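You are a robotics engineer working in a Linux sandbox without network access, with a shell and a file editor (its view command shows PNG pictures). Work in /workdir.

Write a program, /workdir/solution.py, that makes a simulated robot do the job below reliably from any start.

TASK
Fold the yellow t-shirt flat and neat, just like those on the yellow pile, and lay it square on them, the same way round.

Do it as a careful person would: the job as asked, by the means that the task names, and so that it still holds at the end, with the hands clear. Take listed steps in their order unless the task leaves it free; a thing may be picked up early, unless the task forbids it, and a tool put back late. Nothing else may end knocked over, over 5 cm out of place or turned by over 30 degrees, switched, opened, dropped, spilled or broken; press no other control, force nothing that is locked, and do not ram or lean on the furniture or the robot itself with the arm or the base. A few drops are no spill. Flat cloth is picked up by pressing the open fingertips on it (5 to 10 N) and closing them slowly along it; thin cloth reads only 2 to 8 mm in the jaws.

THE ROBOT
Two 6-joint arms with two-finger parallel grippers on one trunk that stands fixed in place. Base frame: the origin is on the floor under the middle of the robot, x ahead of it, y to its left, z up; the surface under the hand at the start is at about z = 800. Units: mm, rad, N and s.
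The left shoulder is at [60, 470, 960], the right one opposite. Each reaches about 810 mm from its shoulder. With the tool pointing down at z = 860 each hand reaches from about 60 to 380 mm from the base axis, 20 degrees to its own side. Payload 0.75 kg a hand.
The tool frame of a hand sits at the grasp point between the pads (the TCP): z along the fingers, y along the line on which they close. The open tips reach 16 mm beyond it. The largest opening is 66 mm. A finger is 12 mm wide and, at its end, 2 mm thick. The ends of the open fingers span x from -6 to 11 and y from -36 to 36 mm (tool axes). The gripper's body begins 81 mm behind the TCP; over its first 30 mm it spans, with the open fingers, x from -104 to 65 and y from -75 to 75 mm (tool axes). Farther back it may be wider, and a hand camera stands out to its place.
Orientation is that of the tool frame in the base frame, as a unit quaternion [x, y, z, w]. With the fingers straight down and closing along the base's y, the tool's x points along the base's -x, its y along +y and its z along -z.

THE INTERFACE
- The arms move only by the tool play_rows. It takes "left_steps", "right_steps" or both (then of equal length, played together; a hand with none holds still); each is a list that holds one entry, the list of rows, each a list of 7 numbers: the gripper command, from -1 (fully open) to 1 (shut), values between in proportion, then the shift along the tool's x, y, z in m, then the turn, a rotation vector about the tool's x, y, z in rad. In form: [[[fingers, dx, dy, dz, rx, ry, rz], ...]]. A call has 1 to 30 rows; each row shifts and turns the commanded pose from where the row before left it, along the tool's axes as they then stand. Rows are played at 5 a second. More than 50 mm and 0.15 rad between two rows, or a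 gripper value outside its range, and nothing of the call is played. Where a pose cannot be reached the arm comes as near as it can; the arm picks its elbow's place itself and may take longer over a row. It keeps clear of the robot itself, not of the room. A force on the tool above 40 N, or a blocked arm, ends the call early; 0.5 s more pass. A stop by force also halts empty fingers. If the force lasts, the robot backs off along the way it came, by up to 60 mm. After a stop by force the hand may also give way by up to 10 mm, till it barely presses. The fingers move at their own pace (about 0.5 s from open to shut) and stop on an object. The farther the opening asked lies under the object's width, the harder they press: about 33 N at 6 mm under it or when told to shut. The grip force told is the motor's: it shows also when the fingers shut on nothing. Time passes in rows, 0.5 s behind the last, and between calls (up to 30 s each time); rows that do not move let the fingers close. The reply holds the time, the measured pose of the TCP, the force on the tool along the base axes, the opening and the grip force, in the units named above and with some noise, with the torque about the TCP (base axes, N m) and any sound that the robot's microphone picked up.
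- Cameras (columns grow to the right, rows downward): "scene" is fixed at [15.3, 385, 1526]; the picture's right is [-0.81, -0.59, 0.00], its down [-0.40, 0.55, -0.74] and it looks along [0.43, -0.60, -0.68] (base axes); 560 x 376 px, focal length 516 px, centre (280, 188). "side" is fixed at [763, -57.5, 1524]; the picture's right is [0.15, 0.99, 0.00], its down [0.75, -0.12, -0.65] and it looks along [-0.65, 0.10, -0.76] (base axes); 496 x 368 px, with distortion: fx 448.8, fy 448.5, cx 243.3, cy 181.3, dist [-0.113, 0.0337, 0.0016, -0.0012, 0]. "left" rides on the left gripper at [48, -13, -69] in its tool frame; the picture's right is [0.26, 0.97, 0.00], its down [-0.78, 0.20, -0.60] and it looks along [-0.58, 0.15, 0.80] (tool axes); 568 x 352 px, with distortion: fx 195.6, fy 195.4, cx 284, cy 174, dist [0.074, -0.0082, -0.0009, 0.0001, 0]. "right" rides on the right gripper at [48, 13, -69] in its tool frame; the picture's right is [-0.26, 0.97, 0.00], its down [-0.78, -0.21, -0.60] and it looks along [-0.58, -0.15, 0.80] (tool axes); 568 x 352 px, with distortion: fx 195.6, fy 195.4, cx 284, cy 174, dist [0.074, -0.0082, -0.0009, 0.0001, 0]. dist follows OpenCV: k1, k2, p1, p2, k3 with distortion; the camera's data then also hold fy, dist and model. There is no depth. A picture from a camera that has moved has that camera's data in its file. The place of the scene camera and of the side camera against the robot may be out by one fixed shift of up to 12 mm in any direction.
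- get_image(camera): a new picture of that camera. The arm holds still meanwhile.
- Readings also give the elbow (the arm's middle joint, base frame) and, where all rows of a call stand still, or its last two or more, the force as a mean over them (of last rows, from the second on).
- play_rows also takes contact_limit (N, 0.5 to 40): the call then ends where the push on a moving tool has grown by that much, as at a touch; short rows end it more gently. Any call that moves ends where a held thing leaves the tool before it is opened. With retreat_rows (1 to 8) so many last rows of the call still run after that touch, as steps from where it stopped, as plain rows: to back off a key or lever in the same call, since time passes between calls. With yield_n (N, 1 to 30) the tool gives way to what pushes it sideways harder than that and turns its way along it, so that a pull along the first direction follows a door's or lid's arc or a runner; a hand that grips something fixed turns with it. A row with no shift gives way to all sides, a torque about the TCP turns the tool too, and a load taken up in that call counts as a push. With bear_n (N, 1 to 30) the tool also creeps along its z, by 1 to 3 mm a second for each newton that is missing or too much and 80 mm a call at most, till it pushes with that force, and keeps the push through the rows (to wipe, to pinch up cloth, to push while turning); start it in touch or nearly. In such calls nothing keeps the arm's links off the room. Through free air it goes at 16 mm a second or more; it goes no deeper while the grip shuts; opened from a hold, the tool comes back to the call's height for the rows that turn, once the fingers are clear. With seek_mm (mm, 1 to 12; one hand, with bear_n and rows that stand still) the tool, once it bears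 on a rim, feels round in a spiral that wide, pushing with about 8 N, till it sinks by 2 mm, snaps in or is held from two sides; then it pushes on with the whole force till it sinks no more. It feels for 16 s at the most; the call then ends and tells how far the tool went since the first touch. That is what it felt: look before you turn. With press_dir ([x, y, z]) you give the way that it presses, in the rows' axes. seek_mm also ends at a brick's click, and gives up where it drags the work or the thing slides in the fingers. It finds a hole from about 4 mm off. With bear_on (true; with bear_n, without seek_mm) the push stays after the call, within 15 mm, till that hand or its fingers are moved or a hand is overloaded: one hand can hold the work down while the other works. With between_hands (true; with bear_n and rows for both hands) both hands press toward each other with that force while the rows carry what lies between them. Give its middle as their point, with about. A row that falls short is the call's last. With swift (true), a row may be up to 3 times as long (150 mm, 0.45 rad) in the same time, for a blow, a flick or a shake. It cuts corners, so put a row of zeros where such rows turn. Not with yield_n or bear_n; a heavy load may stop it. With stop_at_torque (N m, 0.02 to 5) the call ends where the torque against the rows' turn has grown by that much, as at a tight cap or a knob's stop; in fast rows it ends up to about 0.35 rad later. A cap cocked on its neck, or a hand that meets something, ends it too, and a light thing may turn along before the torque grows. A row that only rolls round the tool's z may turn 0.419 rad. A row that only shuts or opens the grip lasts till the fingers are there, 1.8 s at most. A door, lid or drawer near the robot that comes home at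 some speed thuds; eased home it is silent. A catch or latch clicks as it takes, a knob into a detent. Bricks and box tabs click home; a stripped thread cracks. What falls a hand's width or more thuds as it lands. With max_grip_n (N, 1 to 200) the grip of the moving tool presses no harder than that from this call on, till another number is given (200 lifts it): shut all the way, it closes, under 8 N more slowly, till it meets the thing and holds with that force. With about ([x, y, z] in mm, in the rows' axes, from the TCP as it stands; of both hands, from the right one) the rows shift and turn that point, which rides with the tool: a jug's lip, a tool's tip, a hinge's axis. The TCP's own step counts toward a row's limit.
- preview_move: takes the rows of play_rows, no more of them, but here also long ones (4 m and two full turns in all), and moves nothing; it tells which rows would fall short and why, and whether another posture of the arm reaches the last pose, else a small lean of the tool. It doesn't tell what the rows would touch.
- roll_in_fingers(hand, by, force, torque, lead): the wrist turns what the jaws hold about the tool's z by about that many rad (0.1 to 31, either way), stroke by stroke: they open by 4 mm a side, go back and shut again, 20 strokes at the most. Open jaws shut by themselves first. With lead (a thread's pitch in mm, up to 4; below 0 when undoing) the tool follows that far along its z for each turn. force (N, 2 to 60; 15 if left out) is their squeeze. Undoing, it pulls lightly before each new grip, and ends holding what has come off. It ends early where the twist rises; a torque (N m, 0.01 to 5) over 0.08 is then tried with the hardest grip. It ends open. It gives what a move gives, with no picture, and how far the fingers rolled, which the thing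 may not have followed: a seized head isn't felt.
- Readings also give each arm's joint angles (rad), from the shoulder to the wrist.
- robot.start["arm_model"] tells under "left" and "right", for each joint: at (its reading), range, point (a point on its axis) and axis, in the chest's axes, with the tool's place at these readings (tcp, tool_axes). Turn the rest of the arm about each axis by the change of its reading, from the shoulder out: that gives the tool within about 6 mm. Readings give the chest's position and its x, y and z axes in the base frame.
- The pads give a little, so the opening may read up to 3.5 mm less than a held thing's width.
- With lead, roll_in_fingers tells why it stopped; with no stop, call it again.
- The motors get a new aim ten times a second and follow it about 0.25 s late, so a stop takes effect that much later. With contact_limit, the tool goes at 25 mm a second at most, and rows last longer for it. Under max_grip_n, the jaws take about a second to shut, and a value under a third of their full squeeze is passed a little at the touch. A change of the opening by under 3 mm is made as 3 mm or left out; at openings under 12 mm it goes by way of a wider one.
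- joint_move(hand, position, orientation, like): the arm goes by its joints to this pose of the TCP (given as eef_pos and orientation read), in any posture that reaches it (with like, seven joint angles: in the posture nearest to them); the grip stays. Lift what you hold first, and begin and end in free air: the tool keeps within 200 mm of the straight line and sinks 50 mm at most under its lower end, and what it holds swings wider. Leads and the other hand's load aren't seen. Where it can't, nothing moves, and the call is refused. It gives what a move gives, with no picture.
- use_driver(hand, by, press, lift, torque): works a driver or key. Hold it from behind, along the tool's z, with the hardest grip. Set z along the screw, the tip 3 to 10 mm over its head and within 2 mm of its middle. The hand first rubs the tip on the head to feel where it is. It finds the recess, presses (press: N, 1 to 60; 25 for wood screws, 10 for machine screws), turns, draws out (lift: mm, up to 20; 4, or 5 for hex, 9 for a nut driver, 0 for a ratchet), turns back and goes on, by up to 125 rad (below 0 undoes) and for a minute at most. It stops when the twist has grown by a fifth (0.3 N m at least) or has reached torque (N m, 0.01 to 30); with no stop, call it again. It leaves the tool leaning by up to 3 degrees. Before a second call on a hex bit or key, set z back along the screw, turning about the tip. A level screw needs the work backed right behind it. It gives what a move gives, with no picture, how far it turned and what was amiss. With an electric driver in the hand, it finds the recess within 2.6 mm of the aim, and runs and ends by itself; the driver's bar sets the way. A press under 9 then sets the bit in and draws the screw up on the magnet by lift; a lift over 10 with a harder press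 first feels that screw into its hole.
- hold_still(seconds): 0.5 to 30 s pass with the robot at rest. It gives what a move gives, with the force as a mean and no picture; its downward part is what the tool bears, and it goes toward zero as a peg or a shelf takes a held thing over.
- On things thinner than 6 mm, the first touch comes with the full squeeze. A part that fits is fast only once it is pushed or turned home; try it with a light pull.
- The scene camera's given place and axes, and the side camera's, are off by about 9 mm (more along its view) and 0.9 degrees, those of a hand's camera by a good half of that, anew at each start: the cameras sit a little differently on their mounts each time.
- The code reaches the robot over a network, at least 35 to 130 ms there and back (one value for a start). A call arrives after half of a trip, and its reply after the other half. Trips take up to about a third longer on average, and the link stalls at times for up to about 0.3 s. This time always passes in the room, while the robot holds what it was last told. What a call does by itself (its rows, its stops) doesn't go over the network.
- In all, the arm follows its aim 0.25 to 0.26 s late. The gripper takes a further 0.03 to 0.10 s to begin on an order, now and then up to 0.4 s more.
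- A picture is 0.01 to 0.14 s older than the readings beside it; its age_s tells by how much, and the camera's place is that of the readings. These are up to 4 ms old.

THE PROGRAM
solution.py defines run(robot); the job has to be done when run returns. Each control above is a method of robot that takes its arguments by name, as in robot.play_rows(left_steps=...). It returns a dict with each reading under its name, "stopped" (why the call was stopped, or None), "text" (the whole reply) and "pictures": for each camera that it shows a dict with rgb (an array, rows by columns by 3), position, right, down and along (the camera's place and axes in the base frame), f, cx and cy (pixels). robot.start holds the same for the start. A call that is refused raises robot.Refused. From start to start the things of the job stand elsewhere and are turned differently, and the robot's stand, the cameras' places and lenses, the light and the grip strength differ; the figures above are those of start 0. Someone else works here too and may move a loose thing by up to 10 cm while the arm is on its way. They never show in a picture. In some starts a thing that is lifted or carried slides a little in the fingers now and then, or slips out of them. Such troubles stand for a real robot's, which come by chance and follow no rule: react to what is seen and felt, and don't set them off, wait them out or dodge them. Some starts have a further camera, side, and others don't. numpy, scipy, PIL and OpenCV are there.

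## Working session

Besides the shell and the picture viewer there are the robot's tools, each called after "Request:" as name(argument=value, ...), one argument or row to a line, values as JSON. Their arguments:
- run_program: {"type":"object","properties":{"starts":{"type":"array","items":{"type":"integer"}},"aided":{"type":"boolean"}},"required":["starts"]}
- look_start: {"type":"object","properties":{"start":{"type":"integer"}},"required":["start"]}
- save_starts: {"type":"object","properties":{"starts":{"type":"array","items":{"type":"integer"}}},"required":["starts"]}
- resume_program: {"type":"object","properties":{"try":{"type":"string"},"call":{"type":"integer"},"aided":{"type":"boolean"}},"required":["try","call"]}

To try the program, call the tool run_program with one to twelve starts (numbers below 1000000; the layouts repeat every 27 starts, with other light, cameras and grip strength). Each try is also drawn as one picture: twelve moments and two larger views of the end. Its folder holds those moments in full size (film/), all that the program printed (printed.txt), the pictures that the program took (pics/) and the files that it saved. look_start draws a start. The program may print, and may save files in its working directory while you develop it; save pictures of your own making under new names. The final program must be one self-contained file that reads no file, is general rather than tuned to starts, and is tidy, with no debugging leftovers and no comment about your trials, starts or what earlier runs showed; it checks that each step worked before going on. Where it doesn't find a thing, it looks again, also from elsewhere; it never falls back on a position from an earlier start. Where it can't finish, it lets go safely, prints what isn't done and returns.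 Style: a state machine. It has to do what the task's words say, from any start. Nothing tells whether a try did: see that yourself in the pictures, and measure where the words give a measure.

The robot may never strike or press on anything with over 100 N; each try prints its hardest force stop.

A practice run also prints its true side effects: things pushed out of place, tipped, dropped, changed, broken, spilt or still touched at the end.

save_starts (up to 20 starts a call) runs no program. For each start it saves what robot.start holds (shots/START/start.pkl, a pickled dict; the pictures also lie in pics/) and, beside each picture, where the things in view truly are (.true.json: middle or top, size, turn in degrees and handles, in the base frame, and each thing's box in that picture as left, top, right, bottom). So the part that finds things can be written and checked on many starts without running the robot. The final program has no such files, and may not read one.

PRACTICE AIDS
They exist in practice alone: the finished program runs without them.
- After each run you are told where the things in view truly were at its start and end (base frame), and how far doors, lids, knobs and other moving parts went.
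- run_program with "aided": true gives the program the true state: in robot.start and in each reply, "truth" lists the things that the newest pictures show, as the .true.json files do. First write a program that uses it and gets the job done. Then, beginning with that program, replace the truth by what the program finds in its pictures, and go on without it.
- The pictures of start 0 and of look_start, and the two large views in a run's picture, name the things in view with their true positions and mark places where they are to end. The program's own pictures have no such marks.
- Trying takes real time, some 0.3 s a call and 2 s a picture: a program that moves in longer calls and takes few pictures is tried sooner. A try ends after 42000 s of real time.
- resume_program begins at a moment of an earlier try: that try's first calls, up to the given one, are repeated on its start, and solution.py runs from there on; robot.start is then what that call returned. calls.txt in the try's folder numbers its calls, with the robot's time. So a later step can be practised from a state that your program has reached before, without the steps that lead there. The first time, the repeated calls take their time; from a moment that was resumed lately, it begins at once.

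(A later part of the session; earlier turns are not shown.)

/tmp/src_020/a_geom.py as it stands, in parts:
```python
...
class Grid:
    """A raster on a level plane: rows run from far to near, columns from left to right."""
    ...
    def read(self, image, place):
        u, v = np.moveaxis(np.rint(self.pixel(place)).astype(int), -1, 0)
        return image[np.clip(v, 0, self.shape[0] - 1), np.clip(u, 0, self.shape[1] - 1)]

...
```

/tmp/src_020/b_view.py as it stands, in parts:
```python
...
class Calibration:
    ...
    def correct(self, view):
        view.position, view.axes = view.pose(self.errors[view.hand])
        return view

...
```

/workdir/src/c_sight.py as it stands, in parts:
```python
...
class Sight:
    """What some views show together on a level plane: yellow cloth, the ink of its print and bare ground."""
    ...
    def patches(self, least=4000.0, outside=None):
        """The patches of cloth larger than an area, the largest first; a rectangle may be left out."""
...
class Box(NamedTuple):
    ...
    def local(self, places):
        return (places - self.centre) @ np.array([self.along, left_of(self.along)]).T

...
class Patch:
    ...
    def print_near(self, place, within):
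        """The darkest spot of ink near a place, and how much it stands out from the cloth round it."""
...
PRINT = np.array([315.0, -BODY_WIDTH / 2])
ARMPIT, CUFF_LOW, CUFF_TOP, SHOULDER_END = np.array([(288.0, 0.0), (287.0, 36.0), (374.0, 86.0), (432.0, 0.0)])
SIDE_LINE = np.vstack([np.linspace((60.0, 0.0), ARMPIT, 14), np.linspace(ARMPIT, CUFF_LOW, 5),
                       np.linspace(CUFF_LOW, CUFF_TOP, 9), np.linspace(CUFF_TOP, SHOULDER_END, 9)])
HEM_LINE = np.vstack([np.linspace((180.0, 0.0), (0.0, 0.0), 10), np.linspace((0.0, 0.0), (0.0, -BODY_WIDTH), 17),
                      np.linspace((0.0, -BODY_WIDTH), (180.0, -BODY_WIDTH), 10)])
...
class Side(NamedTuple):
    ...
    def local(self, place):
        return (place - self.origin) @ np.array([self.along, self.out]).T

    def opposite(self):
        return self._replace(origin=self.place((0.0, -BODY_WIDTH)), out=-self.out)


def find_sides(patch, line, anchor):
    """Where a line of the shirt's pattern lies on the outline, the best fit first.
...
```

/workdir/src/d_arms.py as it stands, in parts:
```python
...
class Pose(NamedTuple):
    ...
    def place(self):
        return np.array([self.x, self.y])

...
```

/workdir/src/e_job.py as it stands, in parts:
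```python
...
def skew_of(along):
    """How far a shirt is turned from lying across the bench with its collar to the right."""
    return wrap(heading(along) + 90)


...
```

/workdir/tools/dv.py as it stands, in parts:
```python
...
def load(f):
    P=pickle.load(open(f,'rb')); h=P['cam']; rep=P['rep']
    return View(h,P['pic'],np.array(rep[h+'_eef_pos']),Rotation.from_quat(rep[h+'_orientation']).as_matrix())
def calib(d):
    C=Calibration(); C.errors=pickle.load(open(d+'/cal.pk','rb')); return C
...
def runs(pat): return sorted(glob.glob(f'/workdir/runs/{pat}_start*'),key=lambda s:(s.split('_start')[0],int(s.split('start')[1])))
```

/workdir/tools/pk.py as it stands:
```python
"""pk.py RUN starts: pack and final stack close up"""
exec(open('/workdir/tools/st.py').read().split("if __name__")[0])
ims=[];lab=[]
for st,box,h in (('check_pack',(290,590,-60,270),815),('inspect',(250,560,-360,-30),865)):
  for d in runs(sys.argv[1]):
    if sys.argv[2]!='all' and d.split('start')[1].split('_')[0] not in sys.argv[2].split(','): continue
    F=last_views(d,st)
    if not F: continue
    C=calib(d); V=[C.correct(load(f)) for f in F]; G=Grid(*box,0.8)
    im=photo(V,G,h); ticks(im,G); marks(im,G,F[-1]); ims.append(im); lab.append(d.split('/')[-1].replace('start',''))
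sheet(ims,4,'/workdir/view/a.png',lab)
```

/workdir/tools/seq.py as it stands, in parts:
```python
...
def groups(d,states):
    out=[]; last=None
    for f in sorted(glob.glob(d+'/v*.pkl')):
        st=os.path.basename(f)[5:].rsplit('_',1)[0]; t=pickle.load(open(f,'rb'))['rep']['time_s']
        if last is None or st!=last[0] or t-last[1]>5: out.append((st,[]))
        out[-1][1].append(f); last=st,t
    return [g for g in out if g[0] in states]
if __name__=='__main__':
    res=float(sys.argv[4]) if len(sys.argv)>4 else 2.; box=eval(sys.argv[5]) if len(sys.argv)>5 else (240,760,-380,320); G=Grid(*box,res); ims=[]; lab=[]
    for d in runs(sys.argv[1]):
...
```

View /workdir/view/a.png

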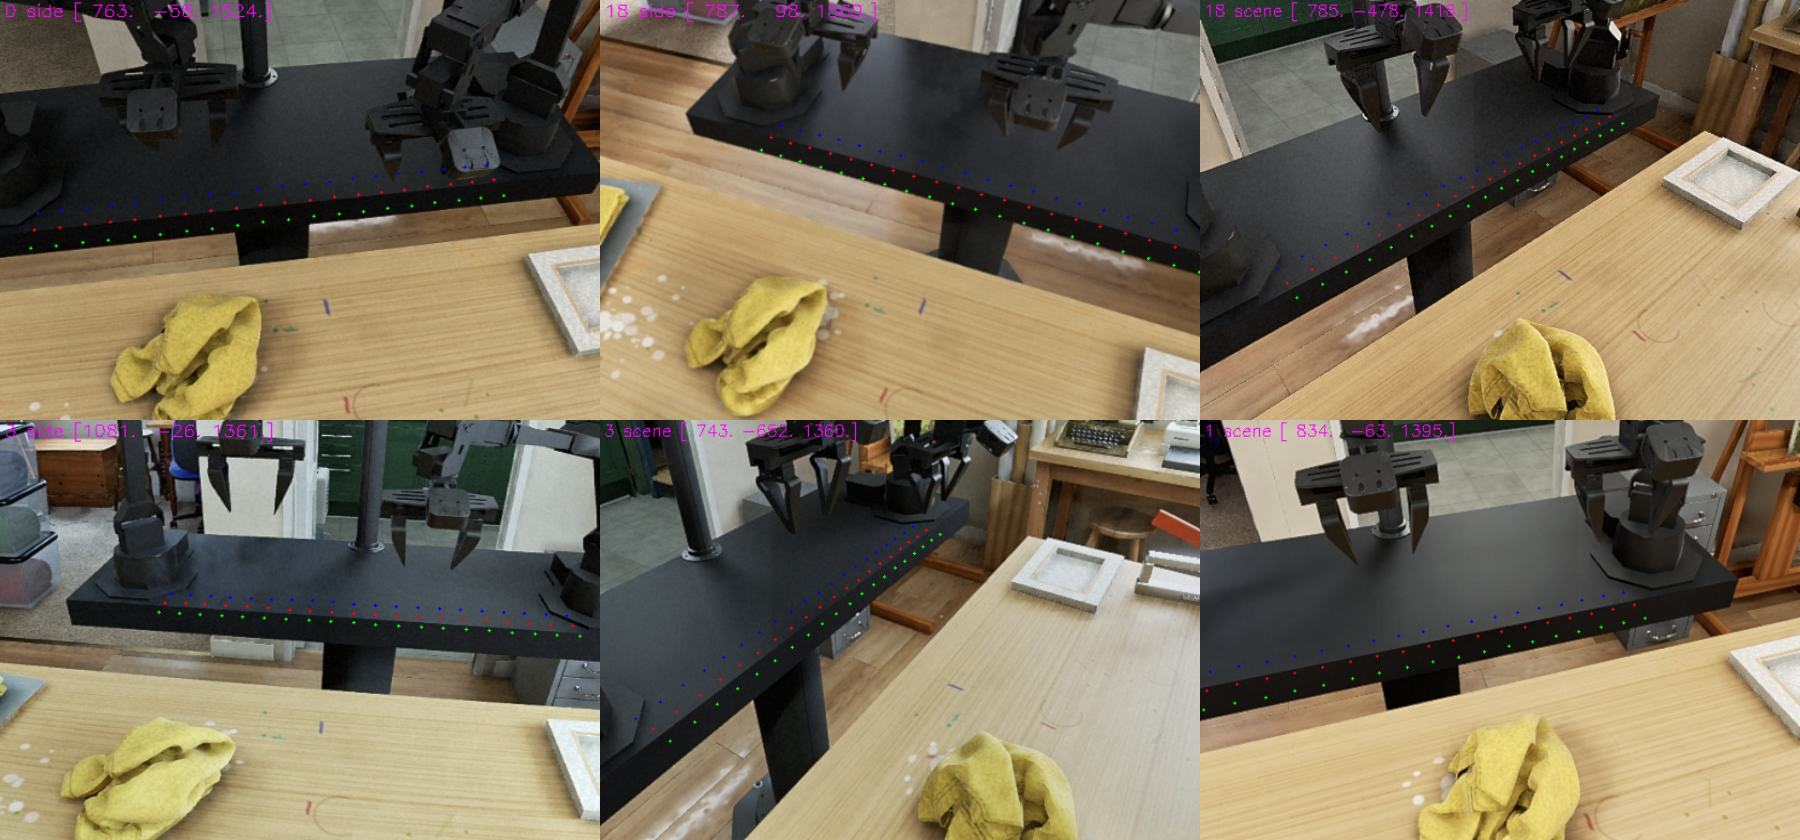

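```bash
cd /workdir; export OMP_NUM_THREADS=1; cat tools/st.py; cat > /tmp/pr.py <<'E'
import sys; sys.argv=['x']
exec(open('/workdir/tools/seq.py').read().split("if __name__=='__main__':\n    res")[0])
for d in runs('021'):
    C=calib(d)
    for st,F in groups(d,['assess']):
        V=[C.correct(load(f)) for f in F]
        P=Sight(V,Grid(230,850,-400,460,2.0)).patches()
        if not P: continue
        p=P[0]; S=[s for s in find_sides(p,SIDE_LINE,ARMPIT[0]) if s.misfit<8]; hem=find_sides(p,HEM_LINE,180.)[0]
        if hem.misfit<9: S+=[hem,hem.opposite()]
        out=[]
        for s in S[:1]:
            spot,k=p.print_near(s.place(PRINT),70); out.append((round(s.misfit,1),round(skew_of(s.along)),round(k,3),s.local(spot).round().tolist(), 'corner gap',round(float(np.linalg.norm(p.outline-s.origin,axis=1).min()))))
        print(d[-7:],len(F),out)
E
python3 /tmp/pr.py; python3 tools/pk.py 021 all
```

```text
"""st.py RUN state[,state] [res]: ortho photo of the last survey views made in these states"""
exec(open('/workdir/tools/dv.py').read())
def last_views(d,state,n=None):
    F=sorted(glob.glob(f'{d}/v*_{state}_*.pkl')); out=[]
    for f in F[::-1]:
        if out and abs(pickle.load(open(f,'rb'))['rep']['time_s']-pickle.load(open(out[-1],'rb'))['rep']['time_s'])>5: break
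        out.append(f)
    return out[::-1]
def marks(im,G,f):
    for t in pickle.load(open(f,'rb'))['rep'].get('truth',[]):
        if t['name']=='yellow t-shirt':
            for p,n in zip(t['own_corners']+[t['neck']],['Hb','Ha','A','B','N']): dot(im,G,p,n)
if __name__=='__main__':
    res=float(sys.argv[3]) if len(sys.argv)>3 else 2.; G=Grid(220,820,-400,380,res); ims=[]; lab=[]
    for state in sys.argv[2].split(','):
        for d in runs(sys.argv[1]):
            F=last_views(d,state)
            if not F: continue
            C=calib(d); V=[C.correct(load(f)) for f in F]; im=photo(V,G); ticks(im,G)
            for p in Sight(V,G).patches()[:1]: draw(im,G,p.outline)
            marks(im,G,F[-1]); ims.append(im); lab.append(d.split('/')[-1].replace('start','')+' '+state)
    sheet(ims,int(1600/G.shape[1]),'/workdir/view/a.png',lab)
start27 4 [(np.float64(2.6), 83, 0.016, [357.0, -119.0], 'corner gap', 6)]
start27 4 [(np.float64(6.5), 1, 0.021, [305.0, -153.0], 'corner gap', 15)]
start27 4 [(np.float64(2.8), -5, 0.042, [311.0, -170.0], 'corner gap', 10)]
start27 4 [(np.float64(2.8), -2, 0.008, [367.0, -164.0], 'corner gap', 5)]
start28 4 [(np.float64(3.7), 80, 0.008, [318.0, -109.0], 'corner gap', 9)]
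start28 4 [(np.float64(2.9), -4, 0.008, [340.0, -198.0], 'corner gap', 5)]
start28 4 [(np.float64(2.9), -6, 0.051, [309.0, -166.0], 'corner gap', 9)]
start28 4 [(np.float64(3.2), -3, 0.006, [379.0, -176.0], 'corner gap', 5)]
start32 2 [(np.float64(2.6), -59, 0.016, [275.0, -228.0], 'corner gap', 50)]
start32 4 [(np.float64(4.1), -7, 0.083, [318.0, -168.0], 'corner gap', 23)]
start32 4 [(np.float64(2.9), 0, 0.022, [368.0, -128.0], 'corner gap', 4)]
start39 2 []
start39 4 []
start39 4 []
start39 2 []
start40 4 [(np.float64(2.9), -50, 0.006, [293.0, -199.0], 'corner gap', 27)]
start40 4 [(np.float64(3.5), -4, 0.073, [291.0, -157.0], 'corner gap', 22)]
start40 4 [(np.float64(2.8), -2, 0.016, [345.0, -237.0], 'corner gap', 6)]
start45 2 [(np.float64(3.4), 89, 0.009, [330.0, -185.0], 'corner gap', 8)]
start45 4 [(np.float64(6.4), 2, 0.015, [353.0, -163.0], 'corner gap', 15)]
start45 4 [(np.float64(2.3), -4, 0.049, [309.0, -193.0], 'corner gap', 26)]
start45 4 [(np.float64(3.3), -6, 0.008, [384.0, -176.0], 'corner gap', 54)]
start45 4 []
start45 2 [(np.float64(3.7), 93, 0.046, [329.0, -172.0], 'corner gap', 7)]
start45 2 [(np.float64(7.9), -131, 0.01, [349.0, -215.0], 'corner gap', 81)]
start45 4 []
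start48 2 [(np.float64(3.5), -45, 0.01, [281.0, -131.0], 'corner gap', 21)]
start48 2 [(np.float64(3.1), -6, 0.077, [313.0, -184.0], 'corner gap', 14)]
start48 4 [(np.float64(2.6), -3, 0.013, [378.0, -148.0], 'corner gap', 33)]
start48 2 []
start48 2 []
start48 2 []
start48 2 []
start48 2 [(np.float64(6.3), -60, 0.078, [361.0, -172.0], 'corner gap', 70)]
start51 4 [(np.float64(3.0), 86, 0.005, [350.0, -202.0], 'corner gap', 7)]
start51 4 [(np.float64(4.7), -1, 0.027, [341.0, -177.0], 'corner gap', 8)]
start51 4 [(np.float64(2.3), -3, 0.061, [312.0, -165.0], 'corner gap', 6)]
start51 4 [(np.float64(2.9), -2, 0.013, [368.0, -148.0], 'corner gap', 5)]
start51 4 []
start51 4 []
start51 4 [(np.float64(4.0), -127, 0.068, [348.0, -191.0], 'corner gap', 34)]
```

View /workdir/view/a.png

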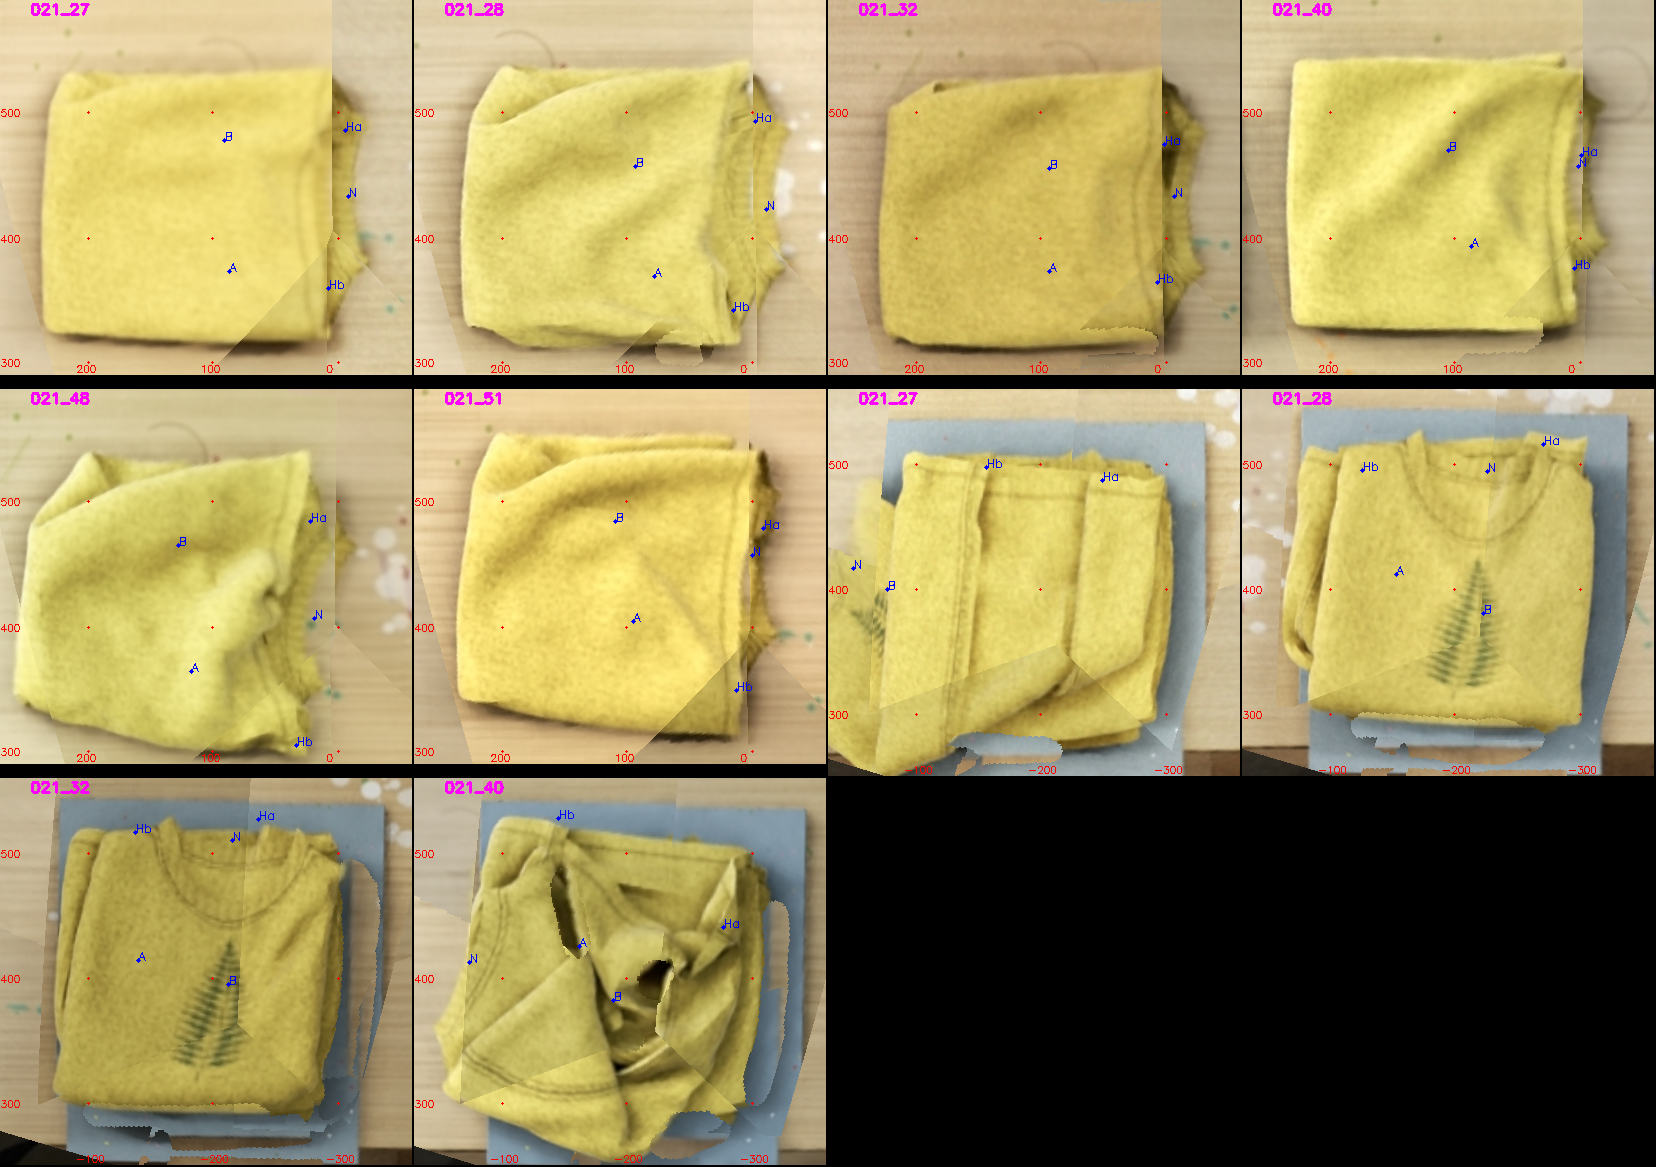

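```bash
cd /workdir; export OMP_NUM_THREADS=1; for s in 27 28 32 40 51; do echo "--- $s"; grep -B3 -A24 "== fold_half" runs/021_start$s/log.txt | grep -E "square|collar|^      [lr] " | cut -c1-110; done; python3 tools/seq.py 021 27,28,32,40,51 check_strip,fold_half 1.2 "(280,620,-370,260)"
```

```text
--- 27
      l [384, 200, 1115, -90, 4, -3] err=[0.2 0.6 5.1] F=[-0.3  0.   1.3] open=65.9
      r [384, -200, 1115, 90, 4, 3] err=[ 0.5 -0.7  2.9] F=[0.6 1.1 2.8] open=65.9   
   square [438.5 -83.6] [  0.3 488.3 212.6  95.5]
      l [518, 163, 847, 0, 0, -6] err=[ 1.9  0.2 10. ] F=[ 1.1 -0.7  1.2] open=44.6
      r [352, 165, 852, 30, 36, 21] err=[ 1.6 -2.5 -2.4] F=[-1.5 -4.4  1. ] open=45.1   
      l [516, 149, 792, 0, 0, -12] err=[ 4.7 -0.6 12.1] F=[ 0.4  2.4 12.9] open=2.9
      r [358, 147, 799, 30, 36, 21] err=[1.2 6.7 8.2] F=[3.3 9.  9.3] open=2.6   
      l [517, 236, 1115, 0, 5, -15] err=[-0.1  2.4  3.4] F=[-3.8  1.5 -1.5] open=2.7
      r [354, 236, 1115, 0, 52, 60] err=[-2.5  1.9  0.3] F=[-1.1 -6.4  0.1] open=2.2   
      l [517, 106, 925, 0, 0, -12] err=[-1.1 -0.2  4. ] F=[-5.7  4.1 -2.1] open=2.7
      r [354, 106, 925, -18, 36, 21] err=[-0.2  2.6  1.1] F=[2.7 7.1 0.4] open=2.2   
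   collar -15.895576533712642 expected -21.895576533712642
      l [517, 20, 854, 0, 4, -16] err=[-0.3  1.1  4.5] F=[-6.9  6.1 -0.4] open=2.7
      r [354, 20, 854, -30, 36, 21] err=[-0.1  0.6  0.5] F=[ 2.   5.4 -2.3] open=2.2   
      l [517, -10, 942, 0, 11, -23] err=[ 1.2 -2.6 12.3] F=[ 5.6 -5.1  1.5] open=29.8
      r [354, -10, 942, -30, 36, 21] err=[ 1.3  0.7 -1. ] F=[ 0.4 -1.  -1.5] open=30.2   
--- 28
      l [390, 200, 1115, -90, 4, -3] err=[-1.  -0.   1.5] F=[ 0.9 -0.1  2.2] open=65.9
      r [390, -200, 1115, 90, 4, 3] err=[-0.2 -1.5  3.8] F=[0.4 1.2 2. ] open=65.9   
   square [438. -84.] [  0.  488.  220.   94.3]
      l [514, 161, 847, 0, 0, -6] err=[ 1.3 -2.   4.7] F=[ 0.5 -0.8  1.8] open=45.1
      r [350, 163, 852, 30, 36, 21] err=[-0.3 -0.1  5.8] F=[-0.8 -1.4  0.9] open=45.1   
      l [512, 147, 792, 0, 0, -12] err=[ 5.5 -3.5 12.7] F=[-0.1  1.5 15.7] open=4.1
      r [357, 145, 799, 30, 36, 21] err=[-0.1  8.  11.8] F=[2.6 8.2 8.9] open=2.2   
      l [514, 237, 1115, 0, 4, -14] err=[1.6 1.2 2.1] F=[-4.  1. -2.] open=2.4
      r [352, 237, 1115, 0, 52, 60] err=[-2.   0.1  8.4] F=[-1.9 -6.8 -1.4] open=1.9   
      l [514, 107, 925, 0, 0, -12] err=[ 1.5 -0.5  2.9] F=[-5.7  3.6 -0.2] open=2.4
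      r [352, 107, 925, -18, 36, 21] err=[-0.   0.9  6.6] F=[ 2.2  6.9 -0.5] open=1.9   
   collar -23.127486741774646 expected -21.127486741774646
      l [514, 13, 854, 0, 4, -16] err=[ 1.9 -0.2  2.6] F=[-4.8  3.6  0.6] open=2.4
      r [352, 13, 854, -30, 36, 21] err=[-0.2  1.7  4.7] F=[ 1.9  4.4 -2.1] open=1.9   
      l [514, -17, 942, 0, 12, -25] err=[ 2.2  1.1 -0.2] F=[ 6.3 -5.6  0.1] open=30.5
      r [352, -17, 942, -30, 36, 21] err=[1.3 0.4 4.7] F=[-0.8  0.4 -2.1] open=30.0   
--- 32
      l [380, 200, 1115, -90, 4, -3] err=[0.1 0.8 2.6] F=[-0.6 -0.5  0.7] open=66.0
      r [380, -200, 1115, 90, 4, 3] err=[ 0.2 -0.5  2.4] F=[0.5 0.3 2.2] open=65.5   
   square [436.8 -80.4] [  1.3 485.1 216.5  92.6]
      l [518, 160, 847, 1, 0, -6] err=[ 2.1 -0.8  5.9] F=[ 0.4 -0.7  1.2] open=44.9
      r [355, 165, 852, 31, 36, 22] err=[-0.4 -1.7  1.6] F=[-0.3 -4.1  0.9] open=44.6   
      l [515, 145, 792, 1, 0, -12] err=[ 6.5 -1.3 12.8] F=[ 1.7  0.9 13.9] open=3.0
      r [362, 148, 799, 31, 36, 22] err=[-0.7  9.   9.8] F=[1.7 9.1 9.1] open=2.1   
      l [517, 235, 1115, 0, 6, -15] err=[-1.6  2.5  1. ] F=[-5.2  3.  -3.9] open=2.3
      r [358, 235, 1115, 0, 52, 61] err=[-0.9 -1.4  2.7] F=[-2.3 -5.1 -0.1] open=2.1   
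      l [517, 105, 925, -2, 0, -12] err=[-0.5 -0.9  3.6] F=[-6.5  4.3 -0.1] open=2.3
      r [358, 105, 925, -20, 36, 22] err=[-1.5  0.3  3.4] F=[2.2 6.1 0.4] open=2.1   
   collar -21.36397820619038 expected -23.36397820619038
      l [517, 15, 854, -3, 5, -16] err=[ 2.1 -1.3  5.4] F=[ 1.1 -0.7  1.4] open=2.3
      r [358, 15, 854, -33, 36, 22] err=[-1.5  2.3  2.1] F=[ 1.5  4.  -1.4] open=2.1   
      l [517, -15, 942, -3, 13, -25] err=[-1.  -0.5  5.2] F=[ 3.5 -3.9 -0.5] open=30.4
      r [358, -15, 942, -33, 36, 22] err=[ 0.1 -1.8  1.7] F=[-0.3  0.  -2.3] open=29.9   
--- 40
      l [380, 200, 1115, -90, 4, -3] err=[-0.5  2.3  1.9] F=[ 0.4 -1.   1.9] open=65.8
      r [380, -200, 1115, 90, 4, 3] err=[-0.9  0.1  2.2] F=[-0.5 -0.4  0.7] open=65.8   
   square [439.9 -82.2] [  0.6 482.7 215.6  95.4]
      l [520, 163, 847, 1, 0, -6] err=[ 0.2 -1.4  5.8] F=[ 1.  -0.9  1.5] open=45.1
      r [357, 163, 852, 31, 36, 21] err=[4.9 1.7 0.5] F=[0.5 1.3 0.7] open=45.1   
      l [518, 149, 792, 1, 0, -12] err=[ 3.8 -1.5  9.2] F=[2.5 0.9 7.9] open=4.8
      r [364, 146, 799, 31, 36, 21] err=[ 4.1  6.8 10. ] F=[ 1.9  5.7 10.3] open=2.9   
      l [519, 234, 1115, 0, 5, -15] err=[1.1 2.  1.8] F=[-5.5  1.8 -4.4] open=4.6
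      r [360, 234, 1115, 0, 53, 60] err=[ 0.8  0.9 -2. ] F=[-1.3 -5.7 -0.1] open=2.6   
      l [519, 104, 925, 0, 0, -12] err=[ 0.4 -2.4  5.1] F=[-5.5  3.9 -0.7] open=4.6
      r [360, 104, 925, -18, 36, 21] err=[ 3.3 -0.2  0.5] F=[ 2.6  6.8 -0.8] open=2.6   
   collar -10.362340239428136 expected -24.362340239428136
      l [519, 26, 854, 0, 4, -16] err=[ 0.1 -0.1  6.3] F=[ 0.  -0.4  0.9] open=4.6
      r [360, 26, 854, -30, 36, 21] err=[2.2 0.6 0.8] F=[ 1.4  4.1 -2.4] open=2.6   
      l [519, -4, 942, 0, 11, -23] err=[0.3 1.3 3.8] F=[ 0.7 -0.1 -1.8] open=29.5
      r [360, -4, 942, -30, 36, 21] err=[ 1.8 -2.   0. ] F=[ 0.3  0.7 -0.7] open=29.5   
--- 51
      l [378, 200, 1115, -90, 4, -3] err=[-2.3  1.2  3.2] F=[-1.1 -0.5  1.5] open=65.8
      r [378, -200, 1115, 90, 4, 3] err=[ 1.  -0.9  1.5] F=[-0.1 -0.2  1.6] open=65.8   
   square [437.4 -79.5] [  1.4 486.9 219.   95.9]
      l [518, 166, 847, 1, 0, -6] err=[-0.3 -1.9  5.3] F=[1.8 0.1 0.8] open=44.9
      r [349, 166, 852, 31, 36, 22] err=[ 0.6 -0.6  3.4] F=[-0.6 -0.3  0.8] open=45.1   
      l [515, 151, 792, 1, 0, -12] err=[ 3.6 -1.9 10.4] F=[ 1.8  1.9 13.6] open=4.4
      r [356, 149, 799, 31, 36, 22] err=[-0.1  8.7 11.1] F=[1.5 7.5 9.2] open=2.5   
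      l [517, 237, 1115, 0, 4, -14] err=[-0.7  0.3  3.4] F=[-2.1  0.3 -1.3] open=4.4
      r [352, 237, 1115, 0, 52, 61] err=[-1.1  0.1  1.3] F=[-0.4 -4.   0.5] open=2.3   
      l [517, 107, 925, -1, 0, -12] err=[-1.6 -1.2  4.4] F=[-4.6  4.1 -1. ] open=4.4
      r [352, 107, 925, -19, 36, 22] err=[-0.7  1.8  0. ] F=[ 2.5  5.7 -1.1] open=2.3   
   collar -16.85632040532846 expected -20.85632040532846
      l [517, 19, 854, -1, 5, -16] err=[ 0.4 -1.6  4.5] F=[-0.3  0.   0.9] open=4.4
      r [352, 19, 854, -31, 36, 22] err=[-0.2  1.  -0.2] F=[ 1.8  4.6 -1.1] open=2.3   
      l [517, -11, 942, -1, 11, -23] err=[ 0.7 -0.8  5.7] F=[ 0.2  0.4 -1.4] open=30.4
      r [352, -11, 942, -31, 36, 22] err=[-0.2 -0.4 -1.9] F=[ 0.  -0.3 -2.1] open=30.1   
```

View /workdir/view/a.png

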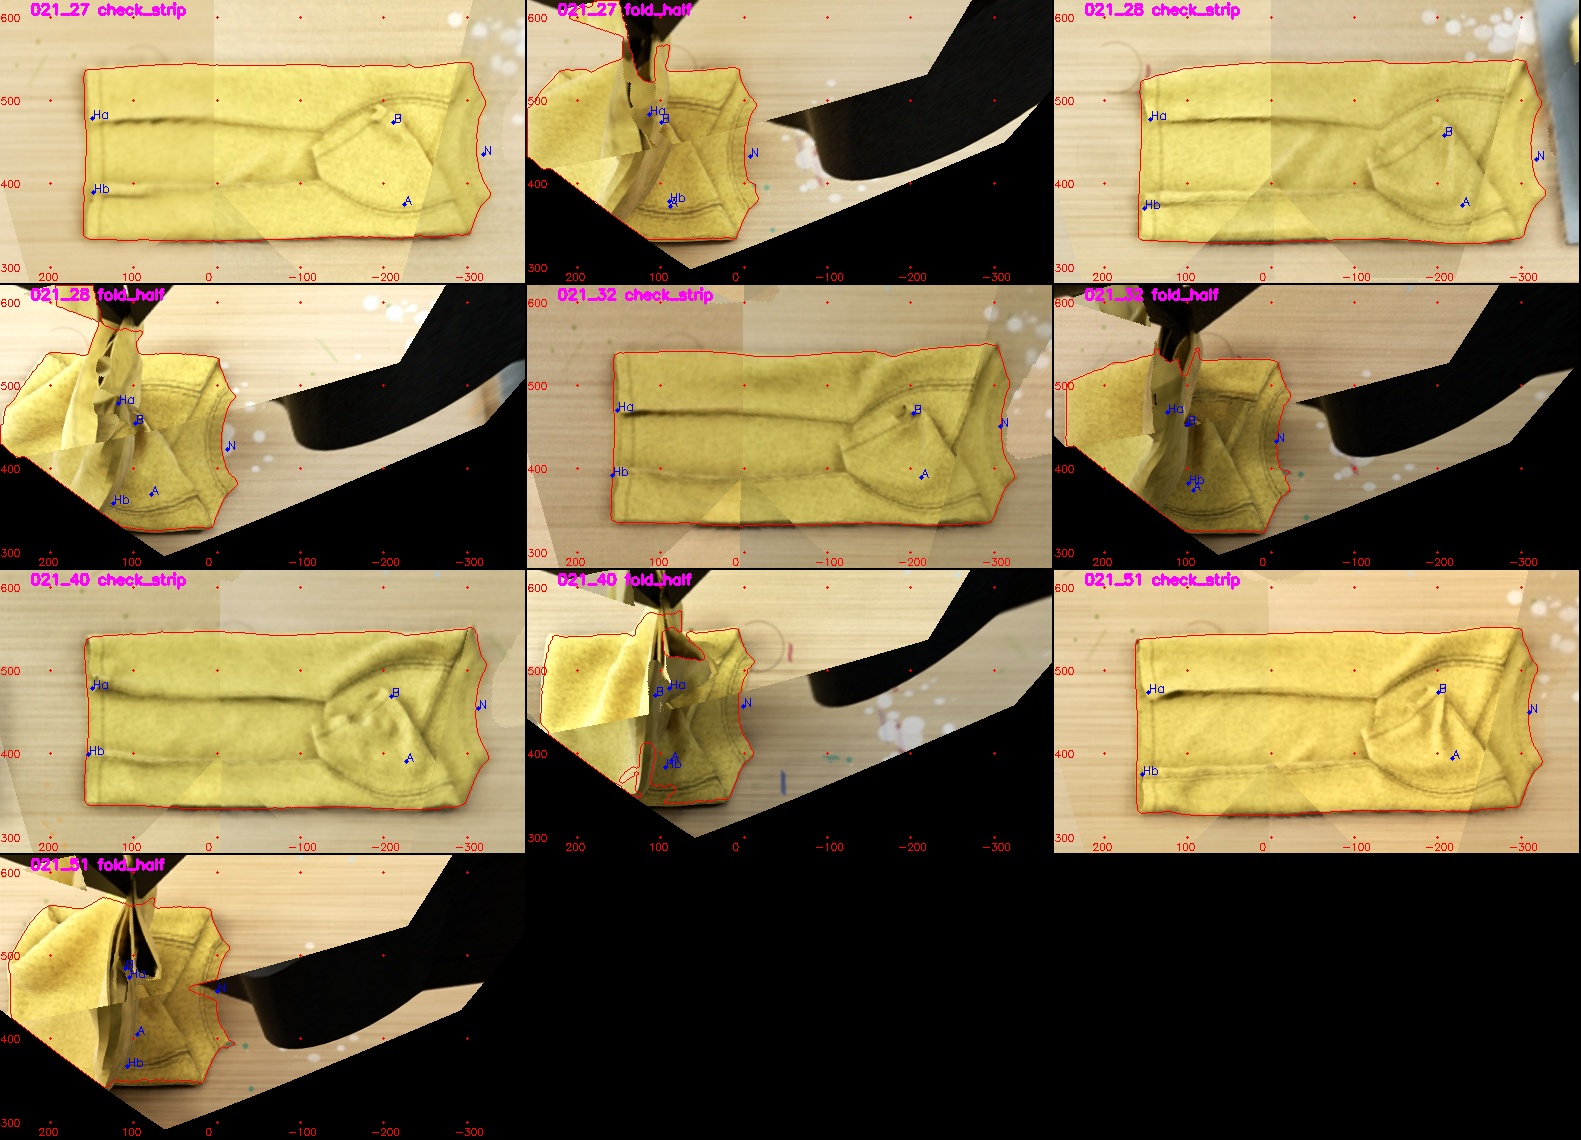

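```bash
cd /workdir; export OMP_NUM_THREADS=1; for s in 28 32; do echo "--- $s"; grep -A60 "== stack" runs/021_start$s/log.txt | grep -vE "^  #" | cut -c1-260 | head -48; done; python3 - <<'E'
import pickle,glob
f=sorted(glob.glob('/workdir/runs/021_start32/v*inspect*'))[-1]
for t in pickle.load(open(f,'rb'))['rep']['truth']:
    if 'shirt' in t['name'] : print(t)
E
cat tools/dry.py dev/d3.py tools/sub.py
```

```text
--- 28
== stack call 141 t 190.4
   truth [[342, 15, 820], [493, -3, 812], [369, 78, 805], [457, 93, 815]] neck [423.0, -12.0, 802.0] top 849.0 corners [[323, 224, 816], [304, 10, 828], [531, 3, 821], [527, 197, 805]]
   board truth [398.0, -206.0, 804.0] -1.0 top [399.0, -200.0, 840.0] -90.0 seen (array([ 408., -203.]), -2)
      l [316, 33, 849, -89, 10, 0] err=[ 1.7 -1.4  4.2] F=[ 0.4 -0.3  0.9] open=46.2
      r [531, 2, 853, 1, 24, 10] err=[0.6 2.7 7.9] F=[1.5 0.7 1.6] open=46.2   
      l [344, 36, 792, -89, 20, 0] err=[ 1.3 -9.2 15.1] F=[-3.3  1.1 13.6] open=4.6
      r [528, 29, 796, 1, 24, 20] err=[ 5.4  2.4 12.4] F=[3.2 1.4 8.6] open=3.8   
      l [276, -115, 1086, -86, 1, -62] err=[ 0.4  0.3 -0.7] F=[-2.6  3.  -1.2] open=4.1
      r [280, -303, 1086, -86, -3, 0] err=[ 0.9 -0.3  1.3] F=[2.4 2.1 0.7] open=3.5   
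      l [276, -115, 1086, -86, 1, -62] err=[ 0.5  0.2 -0.4] F=[-4.4  3.9 -1.2] open=4.1
      r [280, -303, 1086, -86, -3, 0] err=[ 0.7 -0.4  1.2] F=[2.5 0.7 0.8] open=3.5   
      l [486, -111, 876, -5, 1, -62] err=[-0.1 -2.5  1.6] F=[-5.1  3.7  0.8] open=4.1
      r [489, -299, 887, -86, -33, -1] err=[1.2 2.3 1.8] F=[-6.6 -2.2  0.1] open=3.5   
      l [506, -23, 954, -5, 1, -62] err=[ 1.1 -2.1 -0.4] F=[ 5.  -2.8 -0.7] open=24.0
      r [523, -298, 985, -86, 0, 0] err=[-1.7 -0.5  1.7] F=[4.3 2.6 1.6] open=30.5   
== inspect call 149 t 211.6
   truth [[495, -126, 858], [516, -271, 854], [412, -153, 862], [381, -223, 858]] neck [494.0, -226.0, 857.0] top 896.0 corners [[285, -302, 865], [514, -307, 855], [508, -85, 854], [296, -87, 867]]
   board truth [398.0, -206.0, 804.0] -1.0 top [399.0, -200.0, 840.0] -90.0 seen (array([ 408., -203.]), -2)
      l [300, 440, 1100, 0, 0, 0] err=[ 2.  -1.6 -4.8] F=[2.7 0.  1.8] open=65.6
      r [298, -203, 1150, 0, 0, 0] err=[ 0.5 -1.5  2.9] F=[-0.3 -0.1 -2.4] open=65.9   
      r [418, -278, 1150, 90, 0, 0] err=[-0.5 -3.3  2.7] F=[-4.2 -2.  -3.2] open=65.9   
      r [418, -168, 1150, -80, 6, 5] err=[-0.8 -2.1  4.7] F=[-4.1 -4.2 -4.1] open=65.9   
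   inspect 36 [-47.9   1.8] 0.048 Box(centre=array([ 405.9, -201.8]), along=array([1., 0.]), length=np.float64(230.7650252836287), width=np.float64(211.26862995162884)) Box(centre=array([ 408.7, -186.4]), along=array([ 1., -0.]), length=np.float64(235.87730718
== clear_pile call 155 t 220.2
   truth [[495, -126, 858], [516, -271, 854], [412, -153, 862], [381, -223, 858]] neck [494.0, -226.0, 857.0] top 896.0 corners [[285, -302, 865], [514, -307, 855], [508, -85, 854], [296, -87, 867]]
   board truth [398.0, -206.0, 804.0] -1.0 top [399.0, -199.0, 840.0] -90.0 seen (array([ 408., -201.]), -2)
--- 32
== stack call 123 t 163.7
   truth [[364, 7, 806], [475, 1, 815], [373, 93, 807], [456, 93, 817]] neck [433.0, -7.0, 802.0] top 843.0 corners [[318, 221, 816], [324, 1, 818], [531, 4, 821], [505, 223, 813]]
   board truth [410.0, -200.0, 804.0] 0.0 top [411.0, -193.0, 840.0] -89.0 seen (array([ 408., -203.]), -2)
      l [318, 31, 849, -90, 10, 0] err=[-1.  -3.1  7.3] F=[ 0.7 -0.7  1.8] open=45.8
      r [527, 0, 852, 0, 18, 10] err=[-1.3  1.2  0.2] F=[-5.5 -5.9 -0.7] open=46.0   
      l [346, 34, 792, -90, 20, 0] err=[ 0.2 -7.5 15.1] F=[-1.5 -1.1 14.5] open=6.2
      r [524, 27, 795, 0, 18, 20] err=[ 5.8  3.7 12.1] F=[3.9 2.5 8.9] open=6.4   
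      l [280, -113, 1084, -88, 0, -62] err=[-0.8  3.3  2.9] F=[-2.5  3.7 -1.6] open=3.9
      r [280, -295, 1084, -88, -3, 0] err=[ 2.2  0.5 -0.1] F=[2.6 2.9 1.3] open=4.6   
      l [280, -113, 1084, -88, 0, -62] err=[-0.7  3.2  3.2] F=[-1.7  3.3 -1.7] open=3.9
      r [280, -295, 1084, -88, -3, 0] err=[ 1.8 -0.2 -0.4] F=[2.7 2.5 0.6] open=4.6   
      l [487, -113, 876, -7, 0, -62] err=[-1.4 -0.6  4.2] F=[-5.3  4.1  0.9] open=3.9
      r [487, -295, 887, -88, -33, 0] err=[-0.   2.6 -1.3] F=[-7.3 -2.6 -0.5] open=4.6   
      l [509, -26, 954, -7, 0, -62] err=[ 0.1 -1.   2.9] F=[ 4.7 -3.8 -1.1] open=23.9
      r [521, -295, 985, -88, 0, 0] err=[ 0.9 -0.2 -0.7] F=[5.3 2.4 1.5] open=29.7   
== inspect call 131 t 184.8
   truth [[517, -138, 861], [527, -236, 862], [414, -140, 863], [395, -212, 863]] neck [510.0, -216.0, 856.0] top 891.0 corners [[316, -279, 871], [524, -290, 855], [521, -86, 851], [311, -68, 848]]
   board truth [410.0, -200.0, 804.0] 0.0 top [411.0, -193.0, 840.0] -89.0 seen (array([ 408., -203.]), -2)
      l [290, 440, 1100, 0, 0, 0] err=[-2.7  1.6 -4.6] F=[ 2.9 -0.2  1.3] open=65.8
      r [298, -203, 1150, 0, 0, 0] err=[ 2.4 -3.3  0.9] F=[-0.1 -1.1 -2.4] open=66.0   
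      r [418, -278, 1150, 90, 0, 0] err=[-0.8 -2.2  0.1] F=[-4.7 -2.6 -4.4] open=66.0   
      r [418, -168, 1150, -80, 6, 5] err=[ 1.5 -1.   2.6] F=[-4.2 -4.1 -4.8] open=66.0   
   inspect 22 [-18.  -9.] 0.073 Box(centre=array([ 406., -198.]), along=array([ 1., -0.]), length=np.float64(228.0), width=np.float64(206.0)) Box(centre=array([ 408.1, -188.7]), along=array([ 1., -0.]), length=np.float64(233.44975340990277), width=np.float64(2
== put_back call 137 t 193.2
   truth [[517, -138, 861], [527, -236, 862], [414, -140, 863], [395, -212, 863]] neck [510.0, -216.0, 856.0] top 891.0 corners [[316, -279, 871], [524, -290, 855], [521, -86, 851], [311, -68, 848]]
   board truth [410.0, -200.0, 804.0] 0.0 top [411.0, -193.0, 840.0] -89.0 seen (array([ 408., -203.]), -2)
      r [433, -316, 803, 96, 0, 0] err=[2.2 7.6 2.4] F=[2.  5.1 1.7] open=66.0   
      r [458, -417, 930, 99, 0, 0] err=[-0.2  1.7 -2.1] F=[-0.8  0.7 -2. ] open=66.0   
      r [410, -572, 1150, 0, 0, 0] err=[-0.1 -2.8 -7. ] F=[-5.1  1.4 -3.3] open=66.0   
      r [530, -647, 1150, 90, 15, -6] err=[ 2.2 -4.  -8.9] F=[-6.1  2.5 -4.8] open=66.0   
      r [530, -537, 1150, -80, 8, -1] err=[ 1.4 -4.3 -5.2] F=[-4.3  0.3 -2.5] open=66.0   
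== done call 145 t 210.8
   truth [[619, -480, 861], [646, -575, 862], [518, -501, 863], [512, -575, 863]] neck [626.0, -558.0, 856.0] top 891.0 corners [[404, -451, 847], [446, -654, 871], [653, -628, 855], [614, -428, 851]]
   board truth [525.0, -560.0, 804.0] 10.0 top [524.0, -553.0, 840.0] -79.0 seen (array([ 518., -564.]), 9)
{'name': 'yellow t-shirt', 'centre': [402.0, -183.0, 864.0], 'corners': [[316.0, -279.0, 871.0], [524.0, -290.0, 855.0], [521.0, -86.0, 851.0], [311.0, -68.0, 848.0]], 'top_z': 891.0, 'own_corners': [[517.0, -138.0, 861.0], [527.0, -236.0, 862.0], [414.0, -140.0, 863.0], [395.0, -212.0, 863.0]], 'lies_open': 0.28, 'neck': [510.0, -216.0, 856.0]}
{'name': 'folded yellow t-shirt', 'centre': [411.0, -193.0, 840.0], 'size': [215.0, 244.0, 21.0], 'yaw': -89.0, 'tilt': 0, 'foot_top_z': [830.0, 850.0]}
{'name': 'folded yellow t-shirt', 'centre': [409.0, -201.0, 819.0], 'size': [215.0, 244.0, 21.0], 'yaw': -91.0, 'tilt': 0, 'foot_top_z': [807.0, 831.0]}
{'name': 'shirt board', 'centre': [410.0, -200.0, 804.0], 'size': [270.0, 310.0, 9.0], 'yaw': -90.0, 'tilt': 0, 'foot_top_z': [800.0, 809.0]}
"""dry-run against a kinematic stub that serves stored pictures warped to the asked pose (flat world)"""
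import sys, pickle, json, os, numpy as np
src=open('/workdir/solution.py').read()
g={}; exec(src,g); Rot=g['Rotation']
class Stub:
    class Refused(Exception): pass
    def __init__(s):
        s.start=pickle.load(open('/workdir/shots/0/start.pkl','rb')); s.cur=dict(s.start); s.cur['text']=''; s.cur['stopped']=None
    def play_rows(s,**k):
        B={}
        for h in ('left','right'):
            q0=None
            p=np.array(s.cur[h+'_eef_pos'],float); R=Rot.from_quat(s.cur[h+'_orientation']).as_matrix(); rows=k[h+'_steps'][0]; n=len(rows); assert n<=30
            f=3 if k.get('swift') else 1
            for r in rows:
                assert np.linalg.norm(r[1:4])<=0.05*f and np.linalg.norm(r[4:])<=0.15*f and abs(r[0])<=1,r
                p=p+R@np.array(r[1:4])*1000; R=R@Rot.from_rotvec(r[4:]).as_matrix()
                q=g['joint_angles'](h,p,R); m=g['joint_margin'](h,p,R)
                if m<0.02: print('   !! margin',h,p.round(),round(m,2),g['DEV']['state'])
                elif q0 is not None and np.abs(q-q0).max()>0.7: print('   !! jump',h,p.round(),(q-q0).round(1),g['DEV']['state'])
                q0=q
                sp=[((0,50,-96),33),((0,-50,-96),33),((-85,0,-110),32),((48,0,-69),25),((0,0,-150),40),((0,0,-200),45),((0,0,-30),30)]
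                b=[(p+R@np.array(c),rr) for c,rr in sp]; pts=g['joint_lines'](h,p,R)[1]; b+=[(pts[3]+(pts[2]-pts[3])*t,32) for t in (.2,.4,.6,.8)]
                B.setdefault(h,[]).append(b)
                low=min((p+R@np.array(c))[2] for c in ((-104,30,-81),(-104,-30,-81),(65,25,-60),(65,-25,-60),(30,75,-81),(-30,75,-81),(30,-75,-81),(-30,-75,-81)))
                if low<804: print('   !! low body',h,p.round(),round(low),g['DEV']['state'])
            s.cur[h+'_eef_pos']=p; s.cur[h+'_orientation']=Rot.from_matrix(R).as_quat(); s.cur[h+'_opening']=max(4.5,33*(1-rows[-1][0]))
            s.cur[h+'_wrist_force']=[0,-7*g['SIDE'][h],0]
        gap=[min(np.linalg.norm(a-b)-ra-rb for a,ra in L for b,rb in Rr) for L,Rr in zip(B['left'],B['right'])]
        if min(gap)<32: print('   !! close',round(min(gap)),'row',int(np.argmin(gap)),'of',len(gap),g['DEV']['state'])
        s.cur['time_s']=round(s.cur['time_s']+n*.2+.6,1); return dict(s.cur)
    def get_image(s,camera): return dict(s.cur)
os.makedirs('/tmp/dry',exist_ok=True); os.chdir('/tmp/dry'); os.system('rm -f /tmp/dry/*')
def patch(poly):
    G=g['Grid'](200,950,-800,460,2.); S=g['Sight']([],G); S.seen[:]=True; S.yellow=G.fill(np.array(poly,float)); return S.patches()[0]
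_S=g['Sight']; g['Sight']=lambda v,G,h=0: _S([],G)
def job(E):
    J=g['Job'](Stub()); J.edge=E; J.twist=45; J.lays=0; J.peak=150.; J.survey=lambda thorough=False: ([J.arms.to(s,480).wait().play() for s in [g['mirrored'](E-10,135,1165,0,3)]+[g['mirrored'](E+110,200,1115,-90,5)]*thorough],J.shirt)[1]
    J.shirt_patches=lambda v:[J.shirt]; J.arms.view=lambda h: None
    return J
exec(open(sys.argv[1] if os.path.isabs(sys.argv[1]) else '/workdir/'+sys.argv[1]).read())
half=np.array([(0,0),(288,0),(287,36),(374,86),(432,0),(461,-78),(469,-100),(485,-118),(474,-137),(468,-174)],float)
def shirt(o,ang,cut=None):
    full=np.vstack([half,(half*[1,-1]-[0,348])[::-1]])
    if cut: full[:,1]=np.maximum(full[:,1],-cut)
    a=g['direction'](ang); return patch(np.array(o)+full@np.array([a,-g['left_of'](a)]))
def step(J,name):
    g['DEV']['state']=name; t=J.arms.reading['time_s']; g['LOG']('==',name); n='?'
    try: n=getattr(J,name)()
    except g['Trouble'] as e: print('   TROUBLE',name,e); J.arms.forget_queue()
    return f"{name} {J.arms.reading['time_s']-t:.0f} >{n}"
for E,th in ((270,15),(320,-15),(370,0)):
    J=job(E); o=[]; print(E); J.shows_print=lambda *a: J.lays==1
    J.board=g['Box'](np.array([500.,-570]),g['direction'](th),310.,270.)
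    J.shirt=patch([(E+100,50),(E+300,50),(E+300,-150),(E+230,-150),(E+230,-250),(E+160,-250),(E+160,-150),(E+100,-150)]); o.append(step(J,'hang_out'))
    J.shirt=patch([(E+100,-100),(E+150,90),(E+200,-100)]); o.append(step(J,'take_tail')); o.append(step(J,'spread'))
    X=E+355-.3*(E-270)
    for hx in (X-340,X-250):
        J.shirt=patch([(hx+10,194),(hx-10,-154),(X-70,-174),(X-50,-260),(X+20,-290),(X+25,290),(X-50,260),(X-70,174)]); o.append(step(J,'assess'))
    o.append(step(J,'lay_flat'))
    F=min(E+376,712)
    J.shirt=shirt((F-282,188),-90,282); o.append(step(J,'assess')); o.append(step(J,'lay_flat'))
    o.append(step(J,'assess')); o.append(step(J,'fold_near'))
    f=max(E+235,540); y=160; J.shirt=patch([(f,y),(f,y-475),(f-215,y-475),(f-215,y)]); o.append(step(J,'check_strip')); o.append(step(J,'fold_half'))
    Y=-470+np.sqrt(765**2-(f-215+22-60)**2)-18
    J.shirt=patch([(f,Y),(f,Y-222),(f-45,Y-240),(f-170,Y-240),(f-215,Y-222),(f-215,Y)]); o.append(step(J,'check_pack'))
    def fb(near,top=0):
        J.arms.to({'left':g['placed']('left',E+20,440,1100)},480)
        J.circle('right',near,1150.); a=g['direction'](th if near[1]<-400 else 0)
        J.board=g['Box'](np.array(near),a,310.,270.); print('   board',np.round(near)); b=J.board; return patch([b.point(u*122,v*107) for u,v in ((1,1),(1,-1),(-1,-1),(-1,1))])
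    J.find_pile=fb
    for n in ('fetch_pile','stack','inspect'): o.append(step(J,n))
    J.beside_pile=lambda: False
    for n in ('clear_pile','put_back'): o.append(step(J,n))
    print(o,J.arms.reading['time_s'])
def sub(path, old, new, count=1):
    path='/workdir/'+path; s=open(path).read(); assert old in s, (path, old); open(path,'w').write(s.replace(old,new,count))
def cut(path, a, b, new=''):
    path='/workdir/'+path; s=open(path).read(); i=s.index(a); j=s.index(b,i); open(path,'w').write(s[:i]+new+s[j:])
```

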